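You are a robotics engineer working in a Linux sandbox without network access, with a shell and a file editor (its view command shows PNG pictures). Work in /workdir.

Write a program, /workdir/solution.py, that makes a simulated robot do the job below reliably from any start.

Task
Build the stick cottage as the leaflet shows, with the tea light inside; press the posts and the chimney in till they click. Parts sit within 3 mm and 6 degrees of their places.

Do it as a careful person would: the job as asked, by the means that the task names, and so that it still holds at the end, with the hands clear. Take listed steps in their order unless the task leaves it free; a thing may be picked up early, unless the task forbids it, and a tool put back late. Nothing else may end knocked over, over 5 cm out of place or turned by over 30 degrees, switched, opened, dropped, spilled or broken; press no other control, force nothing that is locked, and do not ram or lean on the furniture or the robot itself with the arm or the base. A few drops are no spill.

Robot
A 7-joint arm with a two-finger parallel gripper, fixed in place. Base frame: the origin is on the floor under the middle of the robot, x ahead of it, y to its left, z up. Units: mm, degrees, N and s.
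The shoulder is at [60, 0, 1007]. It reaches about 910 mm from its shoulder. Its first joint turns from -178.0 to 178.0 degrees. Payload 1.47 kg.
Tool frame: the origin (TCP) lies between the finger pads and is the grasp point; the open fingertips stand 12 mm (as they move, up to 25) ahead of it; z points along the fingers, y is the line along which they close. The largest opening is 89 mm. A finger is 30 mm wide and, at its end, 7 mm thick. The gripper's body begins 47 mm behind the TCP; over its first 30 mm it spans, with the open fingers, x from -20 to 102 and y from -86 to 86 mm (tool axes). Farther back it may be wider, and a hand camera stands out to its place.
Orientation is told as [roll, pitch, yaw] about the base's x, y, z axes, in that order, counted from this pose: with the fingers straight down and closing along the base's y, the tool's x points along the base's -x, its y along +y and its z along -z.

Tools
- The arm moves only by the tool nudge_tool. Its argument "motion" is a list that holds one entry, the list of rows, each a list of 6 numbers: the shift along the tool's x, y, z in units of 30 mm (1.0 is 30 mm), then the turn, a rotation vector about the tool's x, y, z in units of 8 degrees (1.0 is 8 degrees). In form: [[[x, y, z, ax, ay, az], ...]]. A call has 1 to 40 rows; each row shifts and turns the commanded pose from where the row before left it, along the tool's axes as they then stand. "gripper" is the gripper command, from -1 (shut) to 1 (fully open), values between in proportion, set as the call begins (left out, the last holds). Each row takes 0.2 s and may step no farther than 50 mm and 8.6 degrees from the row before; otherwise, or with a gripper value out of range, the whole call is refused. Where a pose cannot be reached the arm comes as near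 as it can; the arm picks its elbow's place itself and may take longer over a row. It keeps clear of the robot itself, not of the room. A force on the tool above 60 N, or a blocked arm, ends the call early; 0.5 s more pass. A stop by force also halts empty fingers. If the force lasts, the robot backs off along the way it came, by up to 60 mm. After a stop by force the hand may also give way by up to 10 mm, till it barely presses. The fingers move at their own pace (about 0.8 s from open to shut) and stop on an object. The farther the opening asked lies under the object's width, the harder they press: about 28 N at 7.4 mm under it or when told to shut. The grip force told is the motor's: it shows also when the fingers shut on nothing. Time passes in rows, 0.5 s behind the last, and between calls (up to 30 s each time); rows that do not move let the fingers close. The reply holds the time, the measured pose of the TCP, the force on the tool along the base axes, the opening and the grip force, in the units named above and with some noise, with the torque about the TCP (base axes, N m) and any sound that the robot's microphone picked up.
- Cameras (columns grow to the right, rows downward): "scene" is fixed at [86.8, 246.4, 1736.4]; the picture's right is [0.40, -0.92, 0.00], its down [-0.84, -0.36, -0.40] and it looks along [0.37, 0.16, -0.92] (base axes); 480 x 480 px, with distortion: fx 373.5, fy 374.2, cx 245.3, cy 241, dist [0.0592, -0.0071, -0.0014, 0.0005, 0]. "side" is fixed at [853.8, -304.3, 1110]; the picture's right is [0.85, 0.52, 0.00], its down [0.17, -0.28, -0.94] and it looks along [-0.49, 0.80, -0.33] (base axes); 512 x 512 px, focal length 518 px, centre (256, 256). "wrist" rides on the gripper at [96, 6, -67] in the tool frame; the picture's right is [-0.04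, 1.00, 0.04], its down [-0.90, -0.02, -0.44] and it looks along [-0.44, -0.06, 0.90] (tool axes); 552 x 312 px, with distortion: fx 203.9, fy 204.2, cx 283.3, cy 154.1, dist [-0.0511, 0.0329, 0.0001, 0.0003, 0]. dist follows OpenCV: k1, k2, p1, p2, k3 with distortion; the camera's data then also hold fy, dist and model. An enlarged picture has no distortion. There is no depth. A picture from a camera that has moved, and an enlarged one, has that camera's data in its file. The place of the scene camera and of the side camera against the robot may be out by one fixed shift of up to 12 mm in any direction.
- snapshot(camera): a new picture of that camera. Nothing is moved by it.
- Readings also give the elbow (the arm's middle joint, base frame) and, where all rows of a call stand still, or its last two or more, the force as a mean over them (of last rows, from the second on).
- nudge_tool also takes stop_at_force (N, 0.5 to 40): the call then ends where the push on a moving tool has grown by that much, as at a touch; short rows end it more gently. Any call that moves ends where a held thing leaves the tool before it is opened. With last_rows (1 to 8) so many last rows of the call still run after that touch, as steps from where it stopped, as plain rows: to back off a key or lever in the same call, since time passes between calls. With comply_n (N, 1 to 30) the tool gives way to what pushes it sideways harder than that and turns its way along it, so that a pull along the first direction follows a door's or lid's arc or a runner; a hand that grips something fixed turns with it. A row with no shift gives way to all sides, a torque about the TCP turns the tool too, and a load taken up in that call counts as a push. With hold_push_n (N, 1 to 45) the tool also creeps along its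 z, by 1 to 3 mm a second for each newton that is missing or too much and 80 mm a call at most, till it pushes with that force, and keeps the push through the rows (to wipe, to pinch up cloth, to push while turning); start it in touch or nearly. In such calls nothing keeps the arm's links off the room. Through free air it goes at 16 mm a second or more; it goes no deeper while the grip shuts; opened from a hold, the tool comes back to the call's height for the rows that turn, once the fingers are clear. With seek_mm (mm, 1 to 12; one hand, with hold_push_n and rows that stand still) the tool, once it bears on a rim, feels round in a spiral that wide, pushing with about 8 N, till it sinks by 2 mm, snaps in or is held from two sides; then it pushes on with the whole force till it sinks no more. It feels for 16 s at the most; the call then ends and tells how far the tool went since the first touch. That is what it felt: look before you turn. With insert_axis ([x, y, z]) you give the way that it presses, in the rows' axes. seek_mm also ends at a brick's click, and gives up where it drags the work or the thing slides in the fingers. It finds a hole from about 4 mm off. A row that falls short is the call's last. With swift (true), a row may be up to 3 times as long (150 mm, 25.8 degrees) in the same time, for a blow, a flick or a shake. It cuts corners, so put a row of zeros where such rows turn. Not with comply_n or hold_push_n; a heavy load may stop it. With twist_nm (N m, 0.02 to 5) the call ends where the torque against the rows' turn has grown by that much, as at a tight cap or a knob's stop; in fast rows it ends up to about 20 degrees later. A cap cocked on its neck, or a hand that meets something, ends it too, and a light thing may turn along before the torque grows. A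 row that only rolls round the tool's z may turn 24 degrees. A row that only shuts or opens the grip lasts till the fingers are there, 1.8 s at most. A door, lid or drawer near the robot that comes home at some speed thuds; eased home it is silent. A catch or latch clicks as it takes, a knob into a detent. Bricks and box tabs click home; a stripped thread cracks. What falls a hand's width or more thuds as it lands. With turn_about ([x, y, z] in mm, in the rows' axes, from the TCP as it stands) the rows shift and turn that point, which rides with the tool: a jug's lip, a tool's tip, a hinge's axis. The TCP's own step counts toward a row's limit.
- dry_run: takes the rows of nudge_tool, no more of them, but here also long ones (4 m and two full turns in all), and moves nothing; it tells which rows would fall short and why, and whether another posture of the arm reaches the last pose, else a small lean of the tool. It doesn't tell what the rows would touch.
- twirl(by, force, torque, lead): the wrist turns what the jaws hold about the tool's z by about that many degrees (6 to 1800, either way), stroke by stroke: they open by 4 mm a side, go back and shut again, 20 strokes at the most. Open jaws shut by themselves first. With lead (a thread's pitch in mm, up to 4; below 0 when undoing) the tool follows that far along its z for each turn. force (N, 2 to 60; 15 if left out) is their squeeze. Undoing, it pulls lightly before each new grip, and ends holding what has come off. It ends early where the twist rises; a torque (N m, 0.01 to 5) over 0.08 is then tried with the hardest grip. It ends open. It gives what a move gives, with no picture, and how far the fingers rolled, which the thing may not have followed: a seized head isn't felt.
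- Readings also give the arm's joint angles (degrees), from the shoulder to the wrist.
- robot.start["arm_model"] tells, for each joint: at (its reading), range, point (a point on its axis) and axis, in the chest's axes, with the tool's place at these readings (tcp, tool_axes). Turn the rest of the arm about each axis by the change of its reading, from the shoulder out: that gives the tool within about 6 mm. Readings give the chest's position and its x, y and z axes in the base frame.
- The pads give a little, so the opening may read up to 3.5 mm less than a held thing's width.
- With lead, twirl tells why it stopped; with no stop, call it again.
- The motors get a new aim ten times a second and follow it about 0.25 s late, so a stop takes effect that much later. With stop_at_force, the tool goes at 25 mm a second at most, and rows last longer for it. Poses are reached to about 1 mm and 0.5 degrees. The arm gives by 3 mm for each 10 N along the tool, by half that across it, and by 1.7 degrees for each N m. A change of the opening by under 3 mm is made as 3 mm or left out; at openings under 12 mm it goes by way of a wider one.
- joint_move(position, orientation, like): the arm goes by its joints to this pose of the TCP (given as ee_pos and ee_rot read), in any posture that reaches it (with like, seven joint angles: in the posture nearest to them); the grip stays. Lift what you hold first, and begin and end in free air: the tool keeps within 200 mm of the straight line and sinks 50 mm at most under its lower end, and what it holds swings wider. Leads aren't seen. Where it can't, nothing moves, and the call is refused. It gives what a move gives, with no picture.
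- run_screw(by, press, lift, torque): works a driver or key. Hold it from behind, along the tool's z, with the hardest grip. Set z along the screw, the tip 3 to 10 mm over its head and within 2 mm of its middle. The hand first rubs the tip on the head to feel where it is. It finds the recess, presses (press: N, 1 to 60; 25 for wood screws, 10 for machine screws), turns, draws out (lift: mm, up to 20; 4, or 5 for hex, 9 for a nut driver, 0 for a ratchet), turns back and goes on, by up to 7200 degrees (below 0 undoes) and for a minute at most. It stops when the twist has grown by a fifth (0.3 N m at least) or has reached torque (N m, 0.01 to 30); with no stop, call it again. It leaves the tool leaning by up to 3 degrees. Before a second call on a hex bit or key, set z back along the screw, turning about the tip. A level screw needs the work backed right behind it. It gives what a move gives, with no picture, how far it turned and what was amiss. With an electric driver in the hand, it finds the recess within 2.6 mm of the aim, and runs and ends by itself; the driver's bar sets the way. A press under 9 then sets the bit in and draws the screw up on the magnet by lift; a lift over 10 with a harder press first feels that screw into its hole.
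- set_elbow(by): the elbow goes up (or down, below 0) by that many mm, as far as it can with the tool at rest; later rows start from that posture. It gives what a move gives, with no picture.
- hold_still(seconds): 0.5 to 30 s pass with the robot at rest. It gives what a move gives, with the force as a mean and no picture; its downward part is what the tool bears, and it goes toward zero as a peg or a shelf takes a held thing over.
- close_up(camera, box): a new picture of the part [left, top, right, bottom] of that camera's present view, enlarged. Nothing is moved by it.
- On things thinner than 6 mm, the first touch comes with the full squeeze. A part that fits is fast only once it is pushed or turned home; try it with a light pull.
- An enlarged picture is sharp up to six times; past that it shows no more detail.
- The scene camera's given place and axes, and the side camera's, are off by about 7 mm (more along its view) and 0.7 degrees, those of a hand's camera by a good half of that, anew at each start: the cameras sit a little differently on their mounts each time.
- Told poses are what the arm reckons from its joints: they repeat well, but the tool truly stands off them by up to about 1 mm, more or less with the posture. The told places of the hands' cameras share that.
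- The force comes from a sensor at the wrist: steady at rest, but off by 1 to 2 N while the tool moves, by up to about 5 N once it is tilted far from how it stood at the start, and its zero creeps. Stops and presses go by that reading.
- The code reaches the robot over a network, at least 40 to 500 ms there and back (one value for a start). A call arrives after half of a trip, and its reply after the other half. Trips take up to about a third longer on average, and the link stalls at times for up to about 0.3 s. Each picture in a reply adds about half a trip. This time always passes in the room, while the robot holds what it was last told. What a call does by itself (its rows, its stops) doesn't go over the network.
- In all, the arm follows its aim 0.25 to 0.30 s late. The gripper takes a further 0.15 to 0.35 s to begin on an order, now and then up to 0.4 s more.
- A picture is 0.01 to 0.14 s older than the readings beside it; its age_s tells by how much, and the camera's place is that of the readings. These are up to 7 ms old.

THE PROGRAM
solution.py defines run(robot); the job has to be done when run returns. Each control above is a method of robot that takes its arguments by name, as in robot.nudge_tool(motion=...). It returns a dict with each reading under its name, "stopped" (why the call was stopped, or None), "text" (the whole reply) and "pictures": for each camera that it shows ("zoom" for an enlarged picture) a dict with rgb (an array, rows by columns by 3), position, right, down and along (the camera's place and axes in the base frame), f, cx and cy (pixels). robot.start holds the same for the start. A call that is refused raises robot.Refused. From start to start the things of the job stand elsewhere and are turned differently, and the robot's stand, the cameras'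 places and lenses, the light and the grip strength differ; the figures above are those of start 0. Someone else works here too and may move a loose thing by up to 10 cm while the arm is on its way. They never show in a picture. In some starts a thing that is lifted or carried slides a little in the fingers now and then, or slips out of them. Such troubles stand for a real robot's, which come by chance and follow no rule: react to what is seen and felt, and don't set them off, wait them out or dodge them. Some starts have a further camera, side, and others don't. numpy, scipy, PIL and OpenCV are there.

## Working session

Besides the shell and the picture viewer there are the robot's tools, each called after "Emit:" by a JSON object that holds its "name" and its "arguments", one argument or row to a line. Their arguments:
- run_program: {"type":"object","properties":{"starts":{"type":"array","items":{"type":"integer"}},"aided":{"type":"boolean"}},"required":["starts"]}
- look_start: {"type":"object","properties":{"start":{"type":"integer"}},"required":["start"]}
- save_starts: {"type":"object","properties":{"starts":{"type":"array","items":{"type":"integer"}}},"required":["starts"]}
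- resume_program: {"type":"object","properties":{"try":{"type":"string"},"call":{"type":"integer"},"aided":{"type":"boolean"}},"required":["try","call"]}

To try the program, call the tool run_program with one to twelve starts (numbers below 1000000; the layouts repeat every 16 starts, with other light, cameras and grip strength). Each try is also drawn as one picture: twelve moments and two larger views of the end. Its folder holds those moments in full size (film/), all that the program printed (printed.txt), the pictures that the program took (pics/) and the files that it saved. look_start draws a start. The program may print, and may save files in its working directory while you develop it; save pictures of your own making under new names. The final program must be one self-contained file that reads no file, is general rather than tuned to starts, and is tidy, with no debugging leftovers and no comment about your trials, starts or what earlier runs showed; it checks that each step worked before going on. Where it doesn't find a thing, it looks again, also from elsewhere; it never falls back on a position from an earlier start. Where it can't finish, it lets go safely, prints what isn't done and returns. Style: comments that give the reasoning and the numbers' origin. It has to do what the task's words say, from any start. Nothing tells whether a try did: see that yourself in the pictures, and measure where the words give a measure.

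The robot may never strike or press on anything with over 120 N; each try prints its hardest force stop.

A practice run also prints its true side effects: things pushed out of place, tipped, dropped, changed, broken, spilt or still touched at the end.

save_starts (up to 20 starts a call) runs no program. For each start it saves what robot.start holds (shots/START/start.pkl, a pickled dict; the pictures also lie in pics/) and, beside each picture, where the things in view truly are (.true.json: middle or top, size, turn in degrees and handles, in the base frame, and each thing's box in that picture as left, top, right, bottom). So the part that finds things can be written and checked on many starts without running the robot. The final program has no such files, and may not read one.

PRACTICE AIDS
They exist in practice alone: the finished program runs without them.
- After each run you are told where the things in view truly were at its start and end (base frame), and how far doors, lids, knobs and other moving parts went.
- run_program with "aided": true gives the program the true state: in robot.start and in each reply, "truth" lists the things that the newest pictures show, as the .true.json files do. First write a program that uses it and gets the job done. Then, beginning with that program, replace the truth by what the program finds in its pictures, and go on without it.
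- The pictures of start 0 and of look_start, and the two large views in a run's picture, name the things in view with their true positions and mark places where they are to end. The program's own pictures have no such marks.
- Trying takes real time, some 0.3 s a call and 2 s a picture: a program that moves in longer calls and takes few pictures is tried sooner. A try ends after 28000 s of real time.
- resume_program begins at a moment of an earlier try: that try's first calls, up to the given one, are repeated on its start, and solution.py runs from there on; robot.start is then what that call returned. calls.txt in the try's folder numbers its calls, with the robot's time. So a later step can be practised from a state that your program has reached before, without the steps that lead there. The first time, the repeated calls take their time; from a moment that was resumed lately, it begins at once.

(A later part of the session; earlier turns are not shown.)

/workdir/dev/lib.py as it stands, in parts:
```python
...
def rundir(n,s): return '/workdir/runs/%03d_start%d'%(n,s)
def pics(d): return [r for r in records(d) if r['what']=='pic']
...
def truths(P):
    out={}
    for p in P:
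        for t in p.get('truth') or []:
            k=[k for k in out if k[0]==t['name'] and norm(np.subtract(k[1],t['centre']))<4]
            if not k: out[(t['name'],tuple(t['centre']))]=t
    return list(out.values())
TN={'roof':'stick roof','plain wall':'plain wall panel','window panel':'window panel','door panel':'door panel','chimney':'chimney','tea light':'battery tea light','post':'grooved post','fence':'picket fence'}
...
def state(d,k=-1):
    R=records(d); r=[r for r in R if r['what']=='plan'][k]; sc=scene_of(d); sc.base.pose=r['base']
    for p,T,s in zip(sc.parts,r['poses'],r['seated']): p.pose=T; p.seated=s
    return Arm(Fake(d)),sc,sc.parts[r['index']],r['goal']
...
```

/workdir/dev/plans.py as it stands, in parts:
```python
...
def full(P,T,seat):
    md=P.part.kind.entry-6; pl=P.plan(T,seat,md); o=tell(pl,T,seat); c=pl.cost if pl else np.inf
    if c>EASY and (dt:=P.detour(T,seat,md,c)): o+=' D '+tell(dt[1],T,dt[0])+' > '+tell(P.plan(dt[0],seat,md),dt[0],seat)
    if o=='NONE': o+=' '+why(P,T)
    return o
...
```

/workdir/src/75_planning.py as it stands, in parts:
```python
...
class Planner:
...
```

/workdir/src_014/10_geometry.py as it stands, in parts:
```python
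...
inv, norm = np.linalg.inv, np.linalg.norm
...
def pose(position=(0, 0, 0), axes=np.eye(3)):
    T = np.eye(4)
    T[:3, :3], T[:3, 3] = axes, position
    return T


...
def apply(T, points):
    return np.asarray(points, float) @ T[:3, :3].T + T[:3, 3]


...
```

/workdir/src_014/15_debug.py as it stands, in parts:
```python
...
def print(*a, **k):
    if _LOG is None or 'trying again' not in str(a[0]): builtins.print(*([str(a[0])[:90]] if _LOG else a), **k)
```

Emit:
{"name": "run_program", "arguments": {
  "starts": [200,201,202,203,204,205,206,207,208,209,210,211],
  "aided": true
}}

```text
start 200: the program ran to its end; ended at 655 s after 476 calls; force stops 0; side effects: none; picture: runs/017_start200/film.png
truly, at the start (base frame, mm): plain wall panel middle [434.0, 544.0, 781.0], turned -55.0 degrees; window panel middle [352.0, 661.0, 781.0], turned -55.0 degrees; window panel middle [348.0, 485.0, 781.0], turned -55.0 degrees; door panel middle [248.0, 584.0, 781.0], turned -11.0 degrees; battery tea light middle [615.0, -55.0, 761.0], turned -34.0 degrees; stick roof middle [618.0, 184.0, 778.0], turned -48.0 degrees; picket fence middle [586.0, -3.0, 766.0], turned 125.0 degrees; picket fence middle [655.0, 36.0, 766.0], turned 119.0 degrees; grooved post middle [281.0, 391.0, 795.0], turned -55.0 degrees; grooved post middle [247.0, 439.0, 795.0], turned -55.0 degrees; grooved post middle [213.0, 487.0, 795.0], turned 125.0 degrees; grooved post middle [180.0, 535.0, 795.0], turned 125.0 degrees; chimney middle [675.0, 99.0, 752.0], turned -140.0 degrees; garden baseboard middle [473.0, 340.0, 751.0], turned -55.0 degrees; cottage kit board middle [457.0, 329.0, 749.0], turned -55.0 degrees; leaflet middle [721.0, 466.0,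 859.0], turned -55.0 degrees
truly, at the end (base frame, mm): plain wall panel middle [541.0, 389.0, 796.0], turned -55.0 degrees; window panel middle [462.0, 403.0, 796.0], turned 35.0 degrees; window panel middle [527.0, 310.0, 796.0], turned -145.0 degrees; door panel middle [448.0, 324.0, 796.0], turned -55.0 degrees; battery tea light middle [494.0, 355.0, 770.0], turned 44.0 degrees; stick roof middle [496.0, 355.0, 872.0], turned -55.0 degrees; picket fence middle [373.0, 332.0, 770.0], turned 125.0 degrees; picket fence middle [430.0, 251.0, 770.0], turned 124.0 degrees; grooved post middle [509.0, 435.0, 798.0], turned -55.0 degrees; grooved post middle [574.0, 342.0, 798.0], turned -55.0 degrees; grooved post middle [415.0, 370.0, 798.0], turned 125.0 degrees; grooved post middle [480.0, 277.0, 798.0], turned 124.0 degrees; chimney middle [496.0, 355.0, 914.0], turned -45.0 degrees; cottage kit board middle [457.0, 329.0, 749.0], turned -55.0 degrees; garden baseboard middle [473.0, 341.0, 751.0], turned -55.0 degrees
The cottage is built.

start 201: the program ran to its end; ended at 595 s after 448 calls; force stops 0; side effects: none; picture: runs/017_start201/film.png
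truly, at the start (base frame, mm): plain wall panel middle [404.0, 646.0, 770.0], turned -46.0 degrees; window panel middle [307.0, 748.0, 770.0], turned -46.0 degrees; window panel middle [330.0, 575.0, 770.0], turned -46.0 degrees; door panel middle [218.0, 680.0, 770.0], turned -117.0 degrees; battery tea light middle [561.0, 119.0, 750.0], turned -50.0 degrees; stick roof middle [619.0, 282.0, 766.0], turned 70.0 degrees; picket fence middle [640.0, 109.0, 755.0], turned 137.0 degrees; picket fence middle [702.0, 198.0, 755.0], turned 134.0 degrees; grooved post middle [252.0, 478.0, 782.0], turned 118.0 degrees; grooved post middle [266.0, 508.0, 782.0], turned 33.0 degrees; grooved post middle [169.0, 565.0, 782.0], turned 143.0 degrees; grooved post middle [157.0, 600.0, 784.0], turned 134.0 degrees; chimney middle [330.0, 340.0, 735.0], turned -114.0 degrees
truly, at the end (base frame, mm): plain wall panel middle [532.0, 510.0, 785.0], turned -46.0 degrees; window panel middle [453.0, 511.0, 785.0], turned -136.0 degrees; window panel middle [531.0, 430.0, 785.0], turned -136.0 degrees; door panel middle [452.0, 432.0, 785.0], turned 134.0 degrees; battery tea light middle [493.0, 470.0, 759.0], turned -40.0 degrees; stick roof middle [492.0, 470.0, 860.0], turned 134.0 degrees; picket fence middle [444.0, 358.0, 759.0], turned 133.0 degrees; picket fence middle [377.0, 428.0, 759.0], turned 133.0 degrees; grooved post middle [572.0, 469.0, 787.0], turned 133.0 degrees; grooved post middle [494.0, 550.0, 787.0], turned -46.0 degrees; grooved post middle [412.0, 472.0, 787.0], turned 133.0 degrees; grooved post middle [490.0, 391.0, 787.0], turned 134.0 degrees; chimney middle [492.0, 470.0, 901.0], turned 179.0 degrees; cottage kit board middle [459.0, 439.0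, 738.0], turned -46.0 degrees; garden baseboard middle [473.0, 452.0, 741.0], turned -46.0 degrees
The cottage is built.

start 202: the program ran to its end; ended at 631 s after 493 calls; force stops 0; side effects: none; picture: runs/017_start202/film.png
truly, at the start (base frame, mm): plain wall panel middle [372.0, 506.0, 784.0], turned -46.0 degrees; window panel middle [269.0, 613.0, 784.0], turned -46.0 degrees; window panel middle [293.0, 431.0, 784.0], turned -46.0 degrees; door panel middle [187.0, 553.0, 784.0], turned -177.0 degrees; battery tea light middle [708.0, -22.0, 764.0], turned 162.0 degrees; stick roof middle [613.0, 166.0, 780.0], turned -83.0 degrees; picket fence middle [600.0, -55.0, 769.0], turned 152.0 degrees; picket fence middle [686.0, 32.0, 769.0], turned 134.0 degrees; grooved post middle [213.0, 316.0, 797.0], turned -152.0 degrees; grooved post middle [204.0, 347.0, 797.0], turned 126.0 degrees; grooved post middle [153.0, 412.0, 799.0], turned -46.0 degrees; grooved post middle [111.0, 457.0, 799.0], turned -46.0 degrees; chimney middle [352.0, 80.0, 745.0], turned -114.0 degrees; garden baseboard middle [444.0, 301.0, 753.0], turned -46.0 degrees; cottage kit board middle [429.0, 287.0, 751.0], turned -46.0 degrees
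truly, at the end (base frame, mm): plain wall panel middle [507.0, 362.0, 800.0], turned -47.0 degrees; window panel middle [423.0, 364.0, 800.0], turned -137.0 degrees; window panel middle [505.0, 278.0, 800.0], turned -136.0 degrees; door panel middle [421.0, 280.0, 800.0], turned 134.0 degrees; battery tea light middle [463.0, 321.0, 773.0], turned -131.0 degrees; stick roof middle [463.0, 321.0, 880.0], turned -46.0 degrees; picket fence middle [343.0, 276.0, 772.0], turned 133.0 degrees; picket fence middle [414.0, 201.0, 772.0], turned -47.0 degrees; grooved post middle [466.0, 405.0, 802.0], turned -136.0 degrees; grooved post middle [548.0, 319.0, 802.0], turned 133.0 degrees; grooved post middle [380.0, 323.0, 802.0], turned -47.0 degrees; grooved post middle [462.0, 237.0, 802.0], turned -46.0 degrees; chimney middle [463.0, 321.0, 923.0], turned -54.0 degrees; cottage kit board middle [429.0, 287.0, 751.0], turned -46.0 degrees; garden baseboard middle [444.0, 301.0, 753.0], turned -46.0 degrees; leaflet middle [695.0, 479.0, 878.0], turned -49.0 degrees
The cottage is built.

start 203: the program ran to its end; ended at 865 s after 479 calls; force stops 0; side effects: none; picture: runs/017_start203/film.png
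truly, at the start (base frame, mm): plain wall panel middle [439.0, 629.0, 776.0], turned -48.0 degrees; window panel middle [344.0, 734.0, 776.0], turned -48.0 degrees; window panel middle [362.0, 559.0, 776.0], turned -48.0 degrees; door panel middle [280.0, 657.0, 776.0], turned -24.0 degrees; battery tea light middle [453.0, 211.0, 753.0], turned 159.0 degrees; stick roof middle [685.0, 301.0, 773.0], turned 115.0 degrees; picket fence middle [657.0, 129.0, 761.0], turned 149.0 degrees; picket fence middle [739.0, 170.0, 761.0], turned 133.0 degrees; grooved post middle [306.0, 459.0, 790.0], turned -48.0 degrees; grooved post middle [267.0, 502.0, 790.0], turned -48.0 degrees; grooved post middle [228.0, 546.0, 790.0], turned -48.0 degrees; grooved post middle [189.0, 589.0, 790.0], turned -48.0 degrees; chimney middle [536.0, 186.0, 747.0], turned 31.0 degrees
truly, at the end (base frame, mm): plain wall panel middle [563.0, 487.0, 792.0], turned -48.0 degrees; window panel middle [483.0, 491.0, 792.0], turned -138.0 degrees; window panel middle [559.0, 408.0, 792.0], turned -138.0 degrees; door panel middle [479.0, 411.0, 792.0], turned -48.0 degrees; battery tea light middle [521.0, 449.0, 765.0], turned -111.0 degrees; stick roof middle [522.0, 450.0, 867.0], turned 132.0 degrees; picket fence middle [404.0, 411.0, 765.0], turned 132.0 degrees; picket fence middle [471.0, 337.0, 765.0], turned -48.0 degrees; grooved post middle [525.0, 529.0, 793.0], turned -48.0 degrees; grooved post middle [601.0, 445.0, 793.0], turned -48.0 degrees; grooved post middle [441.0, 454.0, 793.0], turned -48.0 degrees; grooved post middle [517.0, 370.0, 793.0], turned -48.0 degrees; chimney middle [522.0, 450.0, 908.0], turned -111.0 degrees; cottage kit board middle [488.0, 419.0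, 744.0], turned -48.0 degrees; garden baseboard middle [502.0, 432.0, 747.0], turned -48.0 degrees
The cottage is built.

start 204: the program ran to its end; ended at 654 s after 474 calls; force stops 0; side effects: none; picture: runs/017_start204/film.png
truly, at the start (base frame, mm): plain wall panel middle [203.0, 613.0, 780.0], turned -41.0 degrees; window panel middle [96.0, 706.0, 780.0], turned -41.0 degrees; window panel middle [136.0, 535.0, 780.0], turned -41.0 degrees; door panel middle [11.0, 635.0, 780.0], turned -122.0 degrees; battery tea light middle [416.0, 156.0, 761.0], turned -58.0 degrees; stick roof middle [501.0, 322.0, 777.0], turned 132.0 degrees; picket fence middle [484.0, 123.0, 765.0], turned 139.0 degrees; picket fence middle [546.0, 177.0, 765.0], turned 134.0 degrees; grooved post middle [110.0, 410.0, 792.0], turned -38.0 degrees; grooved post middle [23.0, 458.0, 792.0], turned -41.0 degrees; grooved post middle [5.0, 504.0, 794.0], turned 139.0 degrees; grooved post middle [-39.0, 542.0, 794.0], turned 139.0 degrees; chimney middle [223.0, 289.0, 751.0], turned 177.0 degrees
truly, at the end (base frame, mm): plain wall panel middle [346.0, 489.0, 795.0], turned -40.0 degrees; window panel middle [266.0, 483.0, 795.0], turned -131.0 degrees; window panel middle [352.0, 409.0, 795.0], turned -131.0 degrees; door panel middle [273.0, 403.0, 795.0], turned 139.0 degrees; battery tea light middle [310.0, 446.0, 769.0], turned -50.0 degrees; stick roof middle [308.0, 446.0, 871.0], turned 139.0 degrees; picket fence middle [198.0, 392.0, 769.0], turned 138.0 degrees; picket fence middle [272.0, 329.0, 769.0], turned 140.0 degrees; grooved post middle [303.0, 526.0, 797.0], turned -41.0 degrees; grooved post middle [389.0, 452.0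, 797.0], turned -41.0 degrees; grooved post middle [229.0, 440.0, 797.0], turned 140.0 degrees; grooved post middle [315.0, 366.0, 797.0], turned 49.0 degrees; chimney middle [308.0, 446.0, 912.0], turned 151.0 degrees; cottage kit board middle [279.0, 412.0, 748.0], turned -41.0 degrees; garden baseboard middle [292.0, 426.0, 751.0], turned -41.0 degrees
The cottage is built.

start 205: the program ran to its end; ended at 678 s after 517 calls; force stops 0; side effects: none; picture: runs/017_start205/film.png
truly, at the start (base frame, mm): plain wall panel middle [450.0, 407.0, 776.0], turned -57.0 degrees; window panel middle [369.0, 531.0, 776.0], turned -57.0 degrees; window panel middle [359.0, 347.0, 776.0], turned -57.0 degrees; door panel middle [277.0, 488.0, 776.0], turned 8.0 degrees; battery tea light middle [465.0, -75.0, 755.0], turned -97.0 degrees; stick roof middle [631.0, 47.0, 772.0], turned -52.0 degrees; picket fence middle [591.0, -169.0, 760.0], turned 123.0 degrees; picket fence middle [653.0, -110.0, 760.0], turned 116.0 degrees; grooved post middle [288.0, 229.0, 788.0], turned -68.0 degrees; grooved post middle [270.0, 286.0, 788.0], turned 107.0 degrees; grooved post middle [218.0, 354.0, 790.0], turned -57.0 degrees; grooved post middle [185.0, 406.0, 790.0], turned 123.0 degrees; chimney middle [484.0, -120.0, 745.0], turned -127.0 degrees; garden baseboard middle [484.0, 193.0, 744.0], turned -57.0 degrees; cottage kit board middle [468.0, 182.0, 742.0], turned -57.0 degrees
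truly, at the end (base frame, mm): plain wall panel middle [557.0, 241.0, 791.0], turned -57.0 degrees; window panel middle [474.0, 257.0, 791.0], turned -147.0 degrees; window panel middle [540.0, 159.0, 791.0], turned -146.0 degrees; door panel middle [458.0, 176.0, 791.0], turned -56.0 degrees; battery tea light middle [507.0, 209.0, 764.0], turned -53.0 degrees; stick roof middle [508.0, 209.0, 871.0], turned -56.0 degrees; picket fence middle [436.0, 99.0, 764.0], turned 124.0 degrees; picket fence middle [380.0, 186.0, 764.0], turned 123.0 degrees; grooved post middle [524.0, 290.0, 793.0], turned -57.0 degrees; grooved post middle [589.0, 191.0, 793.0], turned 33.0 degrees; grooved post middle [425.0, 225.0, 793.0], turned -57.0 degrees; grooved post middle [490.0, 126.0, 793.0], turned 123.0 degrees; chimney middle [508.0, 209.0, 914.0], turned -65.0 degrees; cottage kit board middle [468.0, 182.0, 742.0], turned -57.0 degrees; garden baseboard middle [484.0, 193.0, 744.0], turned -57.0 degrees
The cottage is built.

start 206: the program ran to its end; ended at 625 s after 511 calls; force stops 0; side effects: none; picture: runs/017_start206/film.png
truly, at the start (base frame, mm): plain wall panel middle [247.0, 574.0, 784.0], turned -42.0 degrees; window panel middle [140.0, 671.0, 784.0], turned -42.0 degrees; window panel middle [176.0, 495.0, 784.0], turned -42.0 degrees; door panel middle [51.0, 574.0, 784.0], turned 180.0 degrees; battery tea light middle [469.0, 172.0, 764.0], turned -138.0 degrees; stick roof middle [526.0, 278.0, 780.0], turned -113.0 degrees; picket fence middle [522.0, 66.0, 769.0], turned 138.0 degrees; picket fence middle [587.0, 137.0, 769.0], turned 138.0 degrees; grooved post middle [130.0, 387.0, 798.0], turned -42.0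 degrees; grooved post middle [86.0, 427.0, 798.0], turned -42.0 degrees; grooved post middle [42.0, 467.0, 798.0], turned -42.0 degrees; grooved post middle [-3.0, 507.0, 798.0], turned -42.0 degrees; chimney middle [518.0, 17.0, 754.0], turned -84.0 degrees; garden baseboard middle [332.0, 380.0, 754.0], turned -42.0 degrees; cottage kit board middle [319.0, 366.0, 751.0], turned -42.0 degrees
truly, at the end (base frame, mm): plain wall panel middle [390.0, 444.0, 800.0], turned -42.0 degrees; window panel middle [307.0, 440.0, 800.0], turned -132.0 degrees; window panel middle [394.0, 362.0, 800.0], turned -132.0 degrees; door panel middle [312.0, 359.0, 800.0], turned 138.0 degrees; battery tea light middle [351.0, 401.0, 773.0], turned -134.0 degrees; stick roof middle [350.0, 401.0, 877.0], turned -42.0 degrees; picket fence middle [235.0, 349.0, 773.0], turned 137.0 degrees; picket fence middle [310.0, 281.0, 773.0], turned 138.0 degrees; grooved post middle [346.0, 483.0, 801.0], turned -43.0 degrees; grooved post middle [432.0, 405.0, 801.0], turned -43.0 degrees; grooved post middle [269.0, 397.0, 801.0], turned -42.0 degrees; grooved post middle [355.0, 319.0, 801.0], turned -43.0 degrees; chimney middle [350.0, 401.0, 919.0], turned -173.0 degrees; cottage kit board middle [319.0, 366.0, 751.0], turned -42.0 degrees; garden baseboard middle [332.0, 381.0, 754.0], turned -42.0 degrees
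The cottage is built.

start 207: the program ran to its end; ended at 500 s after 361 calls; force stops 0; side effects: none; picture: runs/017_start207/film.png
truly, at the start (base frame, mm): plain wall panel middle [553.0, 513.0, 780.0], turned -52.0 degrees; window panel middle [466.0, 624.0, 780.0], turned -52.0 degrees; window panel middle [482.0, 437.0, 780.0], turned 106.0 degrees; door panel middle [369.0, 570.0, 780.0], turned 47.0 degrees; battery tea light middle [574.0, 114.0, 760.0], turned -84.0 degrees; stick roof middle [724.0, 126.0, 776.0], turned 31.0 degrees; picket fence middle [706.0, -14.0, 765.0], turned 112.0 degrees; picket fence middle [789.0, 18.0, 765.0], turned 131.0 degrees; grooved post middle [415.0, 328.0, 792.0], turned 121.0 degrees; grooved post middle [374.0, 400.0, 793.0], turned -52.0 degrees; grooved post middle [338.0, 445.0, 793.0], turned -52.0 degrees; grooved post middle [286.0, 513.0, 792.0], turned 56.0 degrees; chimney middle [855.0, -101.0, 743.0], turned -172.0 degrees
truly, at the end (base frame, mm): plain wall panel middle [667.0, 364.0, 795.0], turned -52.0 degrees; window panel middle [588.0, 374.0, 795.0], turned -142.0 degrees; window panel middle [658.0, 286.0, 795.0], turned 38.0 degrees; door panel middle [579.0, 295.0, 795.0], turned -52.0 degrees; battery tea light middle [623.0, 329.0, 769.0], turned -30.0 degrees; stick roof middle [622.0, 330.0, 870.0], turned 128.0 degrees; picket fence middle [706.0, -14.0, 765.0], turned 112.0 degrees; picket fence middle [789.0, 18.0, 765.0], turned 131.0 degrees; grooved post middle [632.0, 409.0, 796.0], turned 128.0 degrees; grooved post middle [701.0, 320.0, 796.0], turned -51.0 degrees; grooved post middle [544.0, 339.0, 796.0], turned -52.0 degrees; grooved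 post middle [613.0, 251.0, 796.0], turned 38.0 degrees; chimney middle [855.0, -101.0, 743.0], turned -172.0 degrees; garden baseboard middle [602.0, 314.0, 750.0], turned -52.0 degrees; cottage kit board middle [587.0, 302.0, 748.0], turned -52.0 degrees; leaflet middle [835.0, 507.0, 860.0], turned -47.0 degrees
Stopped: there is no way to take the chimney as it lies. Not done: step 8 (chimney), step

start 208: the program ran to its end; ended at 398 s after 260 calls; force stops 0; side effects: none; picture: runs/017_start208/film.png
truly, at the start (base frame, mm): plain wall panel middle [320.0, 676.0, 776.0], turned -37.0 degrees; window panel middle [196.0, 775.0, 776.0], turned 169.0 degrees; window panel middle [257.0, 593.0, 776.0], turned -37.0 degrees; door panel middle [140.0, 664.0, 776.0], turned -88.0 degrees; battery tea light middle [206.0, 427.0, 753.0], turned -58.0 degrees; stick roof middle [586.0, 391.0, 772.0], turned 56.0 degrees; picket fence middle [631.0, 197.0, 760.0], turned 143.0 degrees; picket fence middle [695.0, 296.0, 760.0], turned 137.0 degrees; grooved post middle [220.0, 482.0, 790.0], turned -129.0 degrees; grooved post middle [174.0, 518.0, 790.0], turned 143.0 degrees; grooved post middle [152.0, 546.0, 788.0], turned 151.0 degrees; grooved post middle [56.0, 605.0, 788.0], turned 143.0 degrees; chimney middle [662.0, 132.0, 746.0], turned 30.0 degrees; garden baseboard middle [419.0, 492.0, 746.0], turned -37.0 degrees; cottage kit board middle [408.0, 477.0, 743.0], turned -37.0 degrees
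truly, at the end (base frame, mm): plain wall panel middle [321.0, 676.0, 776.0], turned -37.0 degrees; window panel middle [196.0, 775.0, 776.0], turned 169.0 degrees; window panel middle [257.0, 593.0, 776.0], turned -37.0 degrees; door panel middle [140.0, 664.0, 776.0], turned -88.0 degrees; battery tea light middle [206.0, 427.0, 753.0], turned -58.0 degrees; stick roof middle [586.0, 392.0, 772.0], turned 56.0 degrees; picket fence middle [631.0, 197.0, 760.0], turned 143.0 degrees; picket fence middle [695.0, 296.0, 760.0], turned 137.0 degrees; grooved post middle [426.0, 593.0, 793.0], turned -128.0 degrees; grooved post middle [516.0, 524.0, 793.0], turned 142.0 degrees; grooved post middle [356.0, 503.0, 793.0], turned 142.0 degrees; grooved post middle [446.0, 433.0, 793.0], turned 142.0 degrees; chimney middle [662.0, 132.0, 746.0], turned 30.0 degrees; garden baseboard middle [420.0, 492.0, 746.0], turned -38.0 degrees; cottage kit board middle [408.0, 477.0, 743.0], turned -37.0 degrees; leaflet middle [647.0, 689.0, 859.0], turned -32.0 degrees
Stopped: there is no way to take the tea light as it lies. Not done: step 3 (tea light), s

start 209: the program ran to its end; ended at 1384 s after 852 calls; force stops 0; side effects: none; picture: runs/017_start209/film.png
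truly, at the start (base frame, mm): plain wall panel middle [380.0, 551.0, 778.0], turned -47.0 degrees; window panel middle [283.0, 655.0, 778.0], turned -47.0 degrees; window panel middle [304.0, 480.0, 778.0], turned -47.0 degrees; door panel middle [212.0, 558.0, 778.0], turned 24.0 degrees; battery tea light middle [328.0, 262.0, 758.0], turned 105.0 degrees; stick roof middle [724.0, 199.0, 774.0], turned -141.0 degrees; picket fence middle [609.0, 52.0, 762.0], turned 121.0 degrees; picket fence middle [661.0, 71.0, 762.0], turned 131.0 degrees; grooved post middle [250.0, 377.0, 791.0], turned -47.0 degrees; grooved post middle [210.0, 420.0, 791.0], turned 131.0 degrees; grooved post middle [170.0, 463.0, 791.0], turned 38.0 degrees; grooved post middle [129.0, 506.0, 791.0], turned -47.0 degrees; chimney middle [574.0, -1.0, 748.0], turned -167.0 degrees; garden baseboard middle [447.0, 354.0, 748.0], turned -47.0 degrees; cottage kit board middle [433.0, 341.0, 745.0], turned -47.0 degrees
truly, at the end (base frame, mm): plain wall panel middle [508.0, 411.0, 793.0], turned -47.0 degrees; window panel middle [428.0, 413.0, 793.0], turned -137.0 degrees; window panel middle [506.0, 331.0, 793.0], turned -136.0 degrees; door panel middle [425.0, 332.0, 778.0], turned -47.0 degrees; battery tea light middle [466.0, 372.0, 766.0], turned 89.0 degrees; stick roof middle [724.0, 199.0, 774.0], turned -141.0 degrees; picket fence middle [609.0, 52.0, 762.0], turned 121.0 degrees; picket fence middle [661.0, 71.0, 762.0], turned 131.0 degrees; grooved post middle [469.0, 453.0, 794.0], turned -47.0 degrees; grooved post middle [547.0, 370.0, 794.0], turned 133.0 degrees; grooved post middle [386.0, 374.0, 794.0], turned 43.0 degrees; grooved post middle [465.0,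 292.0, 794.0], turned -137.0 degrees; chimney middle [574.0, -1.0, 748.0], turned -167.0 degrees; cottage kit board middle [433.0, 341.0, 745.0], turned -47.0 degrees; garden baseboard middle [448.0, 354.0, 748.0], turned -46.0 degrees; leaflet middle [593.0, 627.0, 861.0], turned -47.0 degrees
Stopped: the door panel won't go into its place. Not done: step 6 (door panel), step 7 (ro

start 210: the program ran to its end; ended at 858 s after 529 calls; force stops 0; side effects: none; picture: runs/017_start210/film.png
truly, at the start (base frame, mm): plain wall panel middle [170.0, 608.0, 780.0], turned -36.0 degrees; window panel middle [56.0, 692.0, 780.0], turned -36.0 degrees; window panel middle [109.0, 525.0, 780.0], turned -36.0 degrees; door panel middle [-5.0, 608.0, 780.0], turned -36.0 degrees; battery tea light middle [313.0, 158.0, 752.0], turned -173.0 degrees; stick roof middle [600.0, 316.0, 776.0], turned 169.0 degrees; picket fence middle [480.0, 122.0, 765.0], turned 131.0 degrees; picket fence middle [535.0, 191.0, 765.0], turned 160.0 degrees; grooved post middle [75.0, 415.0, 794.0], turned -36.0 degrees; grooved post middle [7.0, 455.0, 792.0], turned 140.0 degrees; grooved post middle [-19.0, 484.0, 794.0], turned 144.0 degrees; grooved post middle [-67.0, 518.0, 794.0], turned -36.0 degrees; chimney middle [410.0, 96.0, 750.0], turned -107.0 degrees; garden baseboard middle [272.0, 428.0, 750.0], turned -36.0 degrees; cottage kit board middle [261.0, 413.0, 748.0], turned -36.0 degrees
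truly, at the end (base frame, mm): plain wall panel middle [322.0, 495.0, 795.0], turned -36.0 degrees; window panel middle [243.0, 483.0, 795.0], turned -126.0 degrees; window panel middle [334.0, 416.0, 795.0], turned -126.0 degrees; door panel middle [255.0, 404.0, 795.0], turned -36.0 degrees; battery tea light middle [288.0, 449.0, 769.0], turned -176.0 degrees; stick roof middle [289.0, 449.0, 871.0], turned 144.0 degrees; picket fence middle [183.0, 387.0, 769.0], turned -36.0 degrees; picket fence middle [261.0, 328.0, 769.0], turned -37.0 degrees; grooved post middle [276.0, 528.0, 797.0], turned -36.0 degrees; grooved post middle [368.0, 462.0, 797.0], turned 144.0 degrees; grooved post middle [209.0, 437.0, 797.0], turned 144.0 degrees; grooved post middle [301.0, 370.0, 797.0], turned -36.0 degrees; chimney middle [289.0, 449.0, 912.0], turned 97.0 degrees; cottage kit board middle [261.0, 413.0, 748.0], turned -36.0 degrees; garden baseboard middle [273.0, 428.0, 750.0], turned -36.0 degrees
The cottage is built.

start 211: the program ran to its end; ended at 942 s after 614 calls; force stops 0; side effects: none; picture: runs/017_start211/film.png
truly, at the start (base frame, mm): plain wall panel middle [677.0, 13.0, 772.0], turned -103.0 degrees; window panel middle [708.0, 153.0, 772.0], turned -103.0 degrees; window panel middle [575.0, 36.0, 772.0], turned -103.0 degrees; door panel middle [591.0, 184.0, 772.0], turned 69.0 degrees; battery tea light middle [335.0, -408.0, 752.0], turned 8.0 degrees; stick roof middle [591.0, -469.0, 768.0], turned -98.0 degrees; picket fence middle [386.0, -477.0, 757.0], turned 80.0 degrees; picket fence middle [453.0, -486.0, 757.0], turned 76.0 degrees; grooved post middle [458.0, 0.0, 784.0], turned 62.0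 degrees; grooved post middle [473.0, 81.0, 786.0], turned -103.0 degrees; grooved post middle [486.0, 139.0, 786.0], turned -103.0 degrees; grooved post middle [499.0, 196.0, 786.0], turned -12.0 degrees; chimney middle [331.0, -486.0, 742.0], turned 179.0 degrees; garden baseboard middle [551.0, -154.0, 742.0], turned -103.0 degrees; cottage kit board middle [533.0, -149.0, 740.0], turned -103.0 degrees
truly, at the end (base frame, mm): plain wall panel middle [617.0, -243.0, 802.0], turned 77.0 degrees; window panel middle [709.0, 153.0, 772.0], turned -103.0 degrees; window panel middle [575.0, 36.0, 772.0], turned -103.0 degrees; door panel middle [591.0, 184.0, 772.0], turned 69.0 degrees; battery tea light middle [578.0, -160.0, 760.0], turned 81.0 degrees; stick roof middle [591.0, -469.0, 768.0], turned -98.0 degrees; picket fence middle [386.0, -477.0, 757.0], turned 80.0 degrees; picket fence middle [453.0, -486.0, 757.0], turned 76.0 degrees; grooved post middle [646.0, -117.0, 789.0], turned 77.0 degrees; grooved post middle [621.0, -228.0, 789.0], turned -103.0 degrees; grooved post middle [535.0, -91.0, 789.0], turned -103.0 degrees; grooved post middle [510.0, -203.0, 789.0], turned -103.0 degrees; chimney middle [331.0, -486.0, 742.0], turned 180.0 degrees; garden baseboard middle [552.0, -154.0, 742.0], turned -103.0 degrees; cottage kit board middle [533.0, -149.0, 740.0], turned -103.0 degrees; leaflet middle [857.0, -185.0, 850.0], turned -91.0 degrees
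Stopped: the plain wall is nowhere to be seen. Not done: step 4 (plain wall), step 5 (wind
```

```bash
cd /workdir && export OMP_NUM_THREADS=1 OPENBLAS_NUM_THREADS=1 && python3 dev/sm.py 17; cat dev/plans.py dev/lg.py dev/show.py dev/near.py dev/det.py
```

```text
200(L8) t654 snaps 5 BUILT creep 0.8 n13 worst 2.2 imney tilt 0| wind@315:SLID; chim:detour
201(L9) t595 snaps 5 BUILT creep 0.4 n13 worst 1.5 panel tilt 0| 
202(L10) t630 snaps 5 BUILT creep 0.3 n13 worst 2.3 light tilt 0| tea @239:SLID; plai@260:SLIP; s0.69
203(L11) t864 snaps 5 BUILT creep 0.3 n13 worst 1.3 light tilt 0| chim@371:the chimney isn't where it was; s0.92
204(L12) t654 snaps 5 BUILT creep 1.3 n13 worst 1.3 imney tilt 0| door@347:SLID; fenc@432:rim
205(L13) t678 snaps 5 BUILT creep 0.5 n13 worst 1.3 panel tilt 0| tea @242:the tea light isn't where it was; s0.83; plai@313:rim; wind@355:SLID; chim@422:SLID; fenc@471:SLID; fenc@479:rim; fenc@480:SLID; fenc@490:rim; fenc@491:SLID; fenc@500:rim; fenc@501:SLID
206(L14) t625 snaps 5 BUILT creep 0.7 n13 worst 1.5 light tilt 0| chim@401:the chimney isn't where it was; s0.88
207(L15) t499 snaps 4 FAIL creep 1.6 n13 worst 517.5 imney tilt 85| 
208(L0) t397 snaps 4 FAIL creep 0.6 n13 worst 471.8 imney tilt 90| s0.77
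209(L1) t1384 snaps 4 FAIL creep 0.8 n13 worst 420.4 imney tilt 90| wind@321:SLIP; s0.86; wind:detour; wind:detour; wind@382:SLID; door@416:the door panel isn't where it was; s0.77; door:detour; door@472:the door panel isn't where it was; s0.76; door@504:the door panel isn't where it was; s0.74; door:detour; door@540:the hand met something on its way to the door panel; s0.73; door:detour; door@575:the hand met something on its way to the door panel; s0.73; door:detour; door@610:the hand met something on its way to the door panel; s0.74; door:detour; door@645:the hand met something on its way to the door panel; s0.74; door:detour; door@680:the hand met something on its way to the door panel; s0.74; door:detour; door@713:the hand met something on its way to the door panel; s0.72; door:detour; door@747:the hand met something on its way to the door panel; s0.71; door:detour; door@781:the hand met something on its way to the door panel; s0.71; door:detour; door@815:the hand met something on its way to the door panel; s0.72; door:detour; door@851:the hand met something on its way to the door panel
210(L2) t857 snaps 5 BUILT creep 0.8 n13 worst 1.4 light tilt 0| wind@327:SLID; chim:detour; chim@442:the arm fell short of its aim; fenc@494:rim
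211(L3) t942 snaps 4 FAIL creep 0.9 n13 worst 440.2 imney tilt 90| plai@268:the plain wall doesn't show in the fingers; plai@277:the plain wall isn't where it was; s0.84; plai:detour; plai@316:SLID; plai@316:the plain wall doesn't show in the fingers; plai@326:the plain wall isn't where it was; s0.45; s0.47; s0.44; s0.45; s0.45; s0.39; s0.41; s0.41; s0.43; s0.12; s0.10
import sys; sys.path.insert(0,'/workdir/dev')
from lib import *
def seats(sc):
    s=sc.scale; B=lambda x,y,z=0,yaw=0: sc.base.pose@shift(x*s,y*s,z*s)@turn(0,0,yaw)
    return [('post',B(*a)) for a in SOCKETS]+[('tea light',B(0,28,-8)),('plain wall',B(0,88)),('window panel',B(60,28,0,90)),('window panel',B(-60,28,0,90)),('door panel',B(0,-32)),('roof',B(0,28,83.5)),('chimney',B(0,28,154))]+[('fence',B(*a,-12)) for a in SLOTS]
def load(a):
    n,s=map(int,a.split(':')); d=rundir(n,s); sc=scene_of(d)
    for p,T in zip(sc.parts,pickle.load(open('/workdir/st/%d_%d.pkl'%(n,s),'rb'))): p.pose=T
    return Arm(Fake(d)),sc
def tell(pl,a,b): return 'NONE' if pl is None else 'c%.0f %.0f/%.0f'%(pl.cost,slant(a@pl.taking),slant(b@pl.spin@pl.hold))+(' s%.0f'%pl.short if pl.short else '')+(' k%.0f'%gap(pl.taking,pl.hold)[1] if gap(pl.taking,pl.hold)[1]>1 else '')+(' END' if pl.width>50 else '')
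def full(P,T,seat):
    md=P.part.kind.entry-6; pl=P.plan(T,seat,md); o=tell(pl,T,seat); c=pl.cost if pl else np.inf
    if c>EASY and (dt:=P.detour(T,seat,md,c)): o+=' D '+tell(dt[1],T,dt[0])+' > '+tell(P.plan(dt[0],seat,md),dt[0],seat)
    if o=='NONE': o+=' '+why(P,T)
    return o
def why(P,T):
    costs,widths,askews,takings,holdings=holds(P.part,P.scene.scale); picks=(levelled(P.part,T)@P.spins)@takings[:,None]
    a=(slant(picks)<80)&(np.abs(picks[...,2,1])<.68); b=P.possible(picks,widths,80,62); idx=np.argwhere(b); idx=idx[::len(idx)//3000+1]
    c=[(i,j) for i,j in idx if P.berth(picks[i,j],widths[i],9)]; d=[(i,j) for i,j in c if room(P.part.shape.skin,holdings[i],widths[i]+8,2)>=1]
    e=[(i,j) for i,j in d[::len(d)//60+1] if P.posture(picks[i,j],holdings[i],20) is not None]
    return 'ang %d reach %d berth %d self %d post %d %s'%(a.sum(),b.sum(),len(c),len(d),len(e),sorted({(int(widths[i]),int(slant(picks[i,j])//15*15)) for i,j in e}))
if __name__=='__main__':
  for a in sys.argv[1:]:
    arm,sc=load(a); out=[]
    for name,seat in seats(sc):
        p=min([p for p in sc.parts if p.name==name and not p.seated],key=lambda p:gap(p.pose,seat)[0]); t0=time.time(); P=Planner(arm,sc,p)
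        o=full(P,p.pose,seat)
        if o[0]=='N' or int(o.split()[0][1:])>15: out.append('%s %s'%(name[:2],o)+(' %.0fs'%(time.time()-t0) if time.time()-t0>2 else ''))
        p.pose=seat; p.seated=True
    print(a,'|'.join(out),flush=True)
# usage: lg.py run_start pattern occurrence before after   (compact call lines)
import sys,re,glob
L=open(glob.glob('/workdir/runs/'+sys.argv[1])[0]+'/log.txt').read().splitlines()
L=[l for l in L if 'cand' not in l]
i=[i for i,l in enumerate(L) if re.search(sys.argv[2],l)][int(sys.argv[3])]
for l in L[max(0,i-int(sys.argv[4])):i+1+int(sys.argv[5])]:
    if '-q' not in sys.argv: l=re.sub(r' q \[.*?\]','',l)
    l=re.sub(r'stopped in row (\d+): the force on the tool changed by as much as was asked.*','TOUCH',l)
    print(re.sub(r' +',' ',l).replace(', ',' ')[:260])
# usage: show.py rundir cols i j k ...
import sys; sys.path.insert(0,'/workdir/dev')
from lib import *
d=glob.glob('/workdir/runs/'+sys.argv[1])[0]; P=pics(d)
idx=[]
for a in sys.argv[3:]:
    if '-' in a[1:]: x,y=a.split('-'); idx+=list(range(int(x),min(int(y)+1,len(P))))
    else: idx.append(int(a))
ims=[]
for i in idx:
    im=np.ascontiguousarray(view_of(P[i]).raw[...,::-1]); cv2.putText(im,str(i),(5,20),0,.7,(0,0,255),2); ims.append(im)
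mont(ims,'/workdir/v/show.png',int(sys.argv[2]))
# pictures that show a point: near.py run start first last x y z [count]
import sys; sys.path.insert(0,'/workdir/dev')
from lib import *
ims=[]
for a in sys.argv[1:]:
    n,s,i,j,x,y,z,k=map(int,a.split(',')); P=pics(rundir(n,s)); c=np.array([x,y,z],float); o=[]
    for p in P[i:j+1]:
        v=view_of(p); q=v.project(c)
        if v.holds(q,5): im=np.ascontiguousarray(v.raw[...,::-1]); cv2.putText(im,str(p['n']),(5,20),0,.7,(0,0,255),2); cv2.circle(im,tuple(q.astype(int).tolist()),4,(255,0,255),1); o.append((v.grain(c)*(1+.3*(not v.holds(q,60))),p['n'],im))
    ims+=[x[2] for x in sorted(o)[:k]]
mont(ims,'/workdir/v/show.png',3)
import sys; sys.path.insert(0,'/workdir/dev')
import lib,resource
from lib import *
lib.VERBOSE='-v' in sys.argv
for a in [a for a in sys.argv[1:] if a[0]!='-']:
    n,s=map(int,a.split(':')); d=rundir(n,s); R=records(d); P=[r for r in R if r['what']=='pic']; sc=scene_of(d); k=[r for r in R if r['what']=='scene'][0]['at']
    V=[view_of(p) for p in P[k:k+48]]; TT=truths(P[:k+48]); del R,P
    for v in V: v.raw=None
    t0=time.time(); out=[]
    for part in sc.parts:
        T,q=spot(part,V,sc,sc.kit[:3,3],620,[] if "-n" in sys.argv else sc.free_holders(part))
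        if T is None: out.append(part.name+' NONE'); continue
        part.pose=T; e,y,tl,tt=versus(part,T,TT)
        bad=norm(e)>3 or (abs(y)>8 and part.kind.folds<9 and part.name!='roof') or abs(tl-tt)>5
        out.append('%s %.2f%s'%(part.name[:2],q,' BAD(%.1f y%.0f t%.0f/%d)'%(norm(e),y,tl,tt) if bad else ''))
    os.makedirs('/workdir/st',exist_ok=True); pickle.dump([p.pose for p in sc.parts],open('/workdir/st/%d_%d.pkl'%(n,s),'wb'))
    print(a,'%.0fs %dMB'%(time.time()-t0,resource.getrusage(0).ru_maxrss/1024),'|'.join(out),flush=True)
```

```bash
cd /workdir && export OMP_NUM_THREADS=1 OPENBLAS_NUM_THREADS=1 && python3 dev/lg.py 017_start211 'STEP plain' 0 0 60 | cut -c1-200; echo; python3 dev/lg.py 017_start209 'STEP door' 0 0 52 | cut -c1-200
```

```text
STEP plain wall
PLAN plain wall True 0.30 slant 0.34 0.01 askew 0.00 short 0 w 2.29
 .259 t419/446 [676.5 13.7 870.2] [0.3 -0.1 -102.8] F [0. 0. 0.] w 19.90 
 pic 91
confirm [-1.19 0.59 -0.05 0.07 0.84 -0.41] 0.53
 shown 0.76
 .261 t420/448 [677.1 12.8 856.3] [-0.3 -0.1 -103.3] F [-0.1 0.1 0.1] w 19.90 
 .262 t424/449 [676.7 13.3 815.5] [-0.5 -0.1 -103.3] F [ 0.2 -0.1 0.1] w 19.90 
 pic 92
confirm [ 0.27 -0.12 -0.09 -0.03 0.15 0.21] 0.40
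 shown 0.66
 shown 0.35
 .264 t426/452 [677.2 14.0 815.4] [-0.3 -0.6 -103.2] F [ 1. -0.4 0. ] w 1.90 
 .265 t431/458 [677.5 13.1 903.4] [-0.5 -0.6 -103.3] F [-0.2 0.1 -0.4] w 1.90 
 .266 t433/459 [677.5 12.9 903.3] [-0.5 -0.6 -103.3] F [ 0. 0. -0.2] w 1.90 {'out of reach approached as far as the arm can': 'row 1'}
 .268 t436/462 [633.0 -172.9 932.9] [-0.2 0.6 -102.7] F [-0.1 0.2 -0.1] w 1.90 
 pic 93
 evidence 0.18
hold [-1. 0. 0.5 0.17 0. 0.09]
 shown 0.29
MISHAP the plain wall doesn't show in the fingers
 .270 t439/465 [633.1 -172.9 932.9] [-0.2 0.6 -102.7] F [-0.1 0.3 -0. ] w 1.90 
 .272 t442/468 [478.0 -323.2 857.4] [-0.2 0.5 -103.0] F [-0.3 0. 0. ] w 1.90 
 .273 t444/470 [478.3 -322.1 841.5] [-0.2 0.6 -102.5] F [ 0.2 0. -0.1] w 1.90 
 .274 t448/473 [478.4 -323.1 816.1] [-0.2 0.5 -102.5] F [0. 0.1 0.1] w 1.90 TOUCH
 .275 t449/475 [478.5 -323.1 816.1] [-0.2 0.5 -102.5] F [ 0.1 0. -0.2] w 13.90 
 pic 94
 .277 t452/479 [478.4 -322.5 871.3] [-0.2 0.5 -102.5] F [ 0. 0. -0.3] w 13.90 
 pic 95
confirm [-0.34 0.05 0.12 0.37 1.66 2.65] 0.17
 shown 0.07
MISHAP the plain wall isn't where it was
 .279 t455/481 [478.3 -322.7 926.2] [-0.2 0.5 -102.5] F [-0.1 0. -0.2] w 13.90 
 .281 t459/483 [538.5 -286.9 936.3] [0.1 -7.1 -152.8] F [-0.2 -0. -0. ] w 88.80 
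 pic 96
 pic 97
 pic 98
 pic 99
 .287 t466/488 [448.2 -260.4 935.9] [0.1 -7.1 -67.7] F [ 0.1 0. -0.2] w 88.80 
 pic 100
 pic 101
 pic 102
 pic 103
 .293 t474/494 [322.8 -341.6 888.3] [28.1 38.6 -120.2] F [ 1. -0.3 -0.1] w 88.80 
 pic 104
 pic 105
 pic 106
 pic 107
 .299 t480/499 [403.9 -454.9 892.5] [-28.2 38.5 -170.0] F [ 0.7 -0.1 0.2] w 88.80 
 pic 108
 pic 109
 pic 110
 pic 111
searched plain wall 0.84 [ 442.05 -310.51 737.46]
PLAN plain wall False 79.44 slant 29.99 46.99 askew 0.00 short 0 w 75.45
 .307 t510/539 [443.3 -306.5 812.3] [0.9 -30.0 82.8] F [0.3 0. 0.5] w 88.80 
 pic 112
confirm [-0.17 0.42 -0.92 -0.08 -0.87 -0.05] 0.85
 shown 0.98
 .309 t512/540 [442.4 -306.3 798.1] [0.0 -29.8 83.3] F [0.4 0.1 0.4] w 88.80 
 .310 t515/542 [442.2 -306.2 756.8] [-0.4 -29.8 83.5] F [0.2 0. 0.4] w 88.80 

STEP door panel
PLAN door panel True 0.65 slant 0.43 0.02 askew 0.00 short 0 w 2.28
 .416 t717/772 [211.4 557.1 875.9] [0.3 -0.3 23.9] F [-0.1 0.1 -0.3] w 19.80 
 pic 139
confirm [-0.05 0.03 -0. 0.01 0. -0.73] 0.05
 shown 0.05
MISHAP the door panel isn't where it was
 .418 t719/774 [212.5 557.4 931.1] [0.3 -0.3 23.8] F [ 0.4 0.2 -0.4] w 19.80 
 .419 t721/774 [212.8 557.6 931.2] [0.4 -0.1 23.9] F [ 0. 0.3 -0.5] w 19.80 {'out of reach approached as far as the arm can': 'row 1'}
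 .421 t725/777 [156.6 603.5 944.0] [0.2 -7.1 -40.0] F [ 0.4 0.6 -0.2] w 89.00 
 pic 140
 pic 141
 pic 142
 pic 143
 .426 t728/780 [156.7 603.4 944.0] [0.2 -7.1 -40.0] F [ 0.4 0.5 -0.2] w 89.00 {'out of reach approached as far as the arm can': 'row 1'}
 .428 t733/782 [160.8 507.1 944.7] [-0.3 -7.1 44.5] F [ 0.5 -0.1 -0.8] w 89.00 
 pic 144
 pic 145
 pic 146
 pic 147
 .433 t736/785 [160.8 507.2 944.7] [-0.3 -7.1 44.5] F [ 0.5 0. -0.7] w 89.00 {'out of reach approached as far as the arm can': 'row 1'}
 .435 t741/788 [290.0 422.7 897.8] [28.3 38.6 -7.8] F [-1.6 -2. -1.6] w 89.00 
 pic 148
 pic 149
 pic 150
 pic 151
 .440 t744/791 [290.2 422.7 898.1] [28.3 38.6 -7.8] F [-1.5 -2.2 -1.5] w 89.00 {'out of reach approached as far as the arm can': 'row 1'}
 .442 t749/794 [335.9 517.6 923.3] [-30.1 12.6 -95.6] F [-1.1 -1.6 -0.4] w 89.00 
 pic 152
 pic 153
 pic 154
 pic 155
searched door panel 0.77 [215.82 536.31 756.67]
PLAN door panel False 50.94 slant 30.03 32.02 askew 0.00 short 0 w 75.19
 .450 t774/825 [211.3 535.3 827.1] [3.2 -30.0 -135.5] F [-0.2 0.4 2.7] w 89.00 
 pic 156
confirm [ 0.27 -0.54 -0.46 1.15 1. 0.68] 0.86
 shown 0.99
 .452 t775/827 [213.4 535.2 812.7] [1.2 -29.5 -133.8] F [0.3 0.7 2.9] w 89.00 
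 .453 t778/829 [214.5 533.8 770.9] [1.6 -30.0 -133.9] F [0.3 0.7 3. ] w 89.00 
 pic 157
confirm [ 0.12 0.1 -0.54 0.13 0.05 0.01] 0.83
 shown 0.98
 shown 0.87
 .455 t782/833 [214.6 533.9 771.2] [1.5 -30.0 -133.9] F [0.4 0.6 3.2] w 74.90 
 .456 t787/838 [214.4 533.6 857.9] [1.5 -30.0 -133.9] F [0.1 0.6 2.5] w 74.90 
 .458 t792/843 [444.2 314.6 912.5] [0.2 31.6 133.2] F [0.9 1.8 1.3] w 74.90 
 pic 158
 evidence 0.59
hold [ 0. 0.05 0.5 0.81 -0. -0.15]
 shown 0.89
 .460 t795/846 [441.7 315.5 900.9] [0.2 31.6 132.3] F [0.9 1.5 1.9] w 74.90 
 pic 159
```

```bash
cd /workdir && export OMP_NUM_THREADS=1 OPENBLAS_NUM_THREADS=1 && cat > /tmp/a.py <<'E'
import sys; sys.path.insert(0,'/workdir/dev')
from plans import *
for s in (207,208):
    arm,sc,part,goal=state(rundir(17,s))
    print(s,part.name,part.middle,part.pose[:3,2],apply(inv(sc.kit),part.middle),'levels',sc.levels,'dist',norm((part.middle-arm.shoulder)[:2]),norm(part.middle-arm.shoulder))
    print(full(Planner(arm,sc,part),part.pose,goal))
    P=pics(rundir(17,s)); print([ (t['centre'],t['tilt'],t['yaw']) for t in truths(P) if t['name']==TN[part.name]], len(P))
E
python3 /tmp/a.py
```

```text
207 chimney [854.44 -98.72 743.08] [ 0.01 -1.    0.04] [481.6  -35.91   0.06] levels [734.67 743.08 758.04] dist 800.549668198031 842.9642933276552
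NONE ang 8360 reach 0 berth 0 self 0 post 0 []
[([855.0, -101.0, 743.0], 85, -172.0)] 121
208 tea light [211.57 433.77 737.58] [ 0.32  0.39 -0.86] [-129.55 -153.62   -0.53] levels [729.52 738.1  753.34] dist 459.38837304972753 532.6127603493724
NONE ang 33792 reach 10696 berth 1926 self 1926 post 38 [(33, 0), (33, 15), (33, 30), (33, 45)]
[([206.0, 427.0, 753.0], 29, -58.0)] 101
```

```bash
cd /workdir && export OMP_NUM_THREADS=1 OPENBLAS_NUM_THREADS=1 && python3 dev/show.py 017_start211 3 91 92 93 95 114 115 && cp v/show.png v/a.png && python3 dev/near.py 17,208,13,100,206,427,753,6 && cp v/show.png v/b.png
```

```text
(no output)
```

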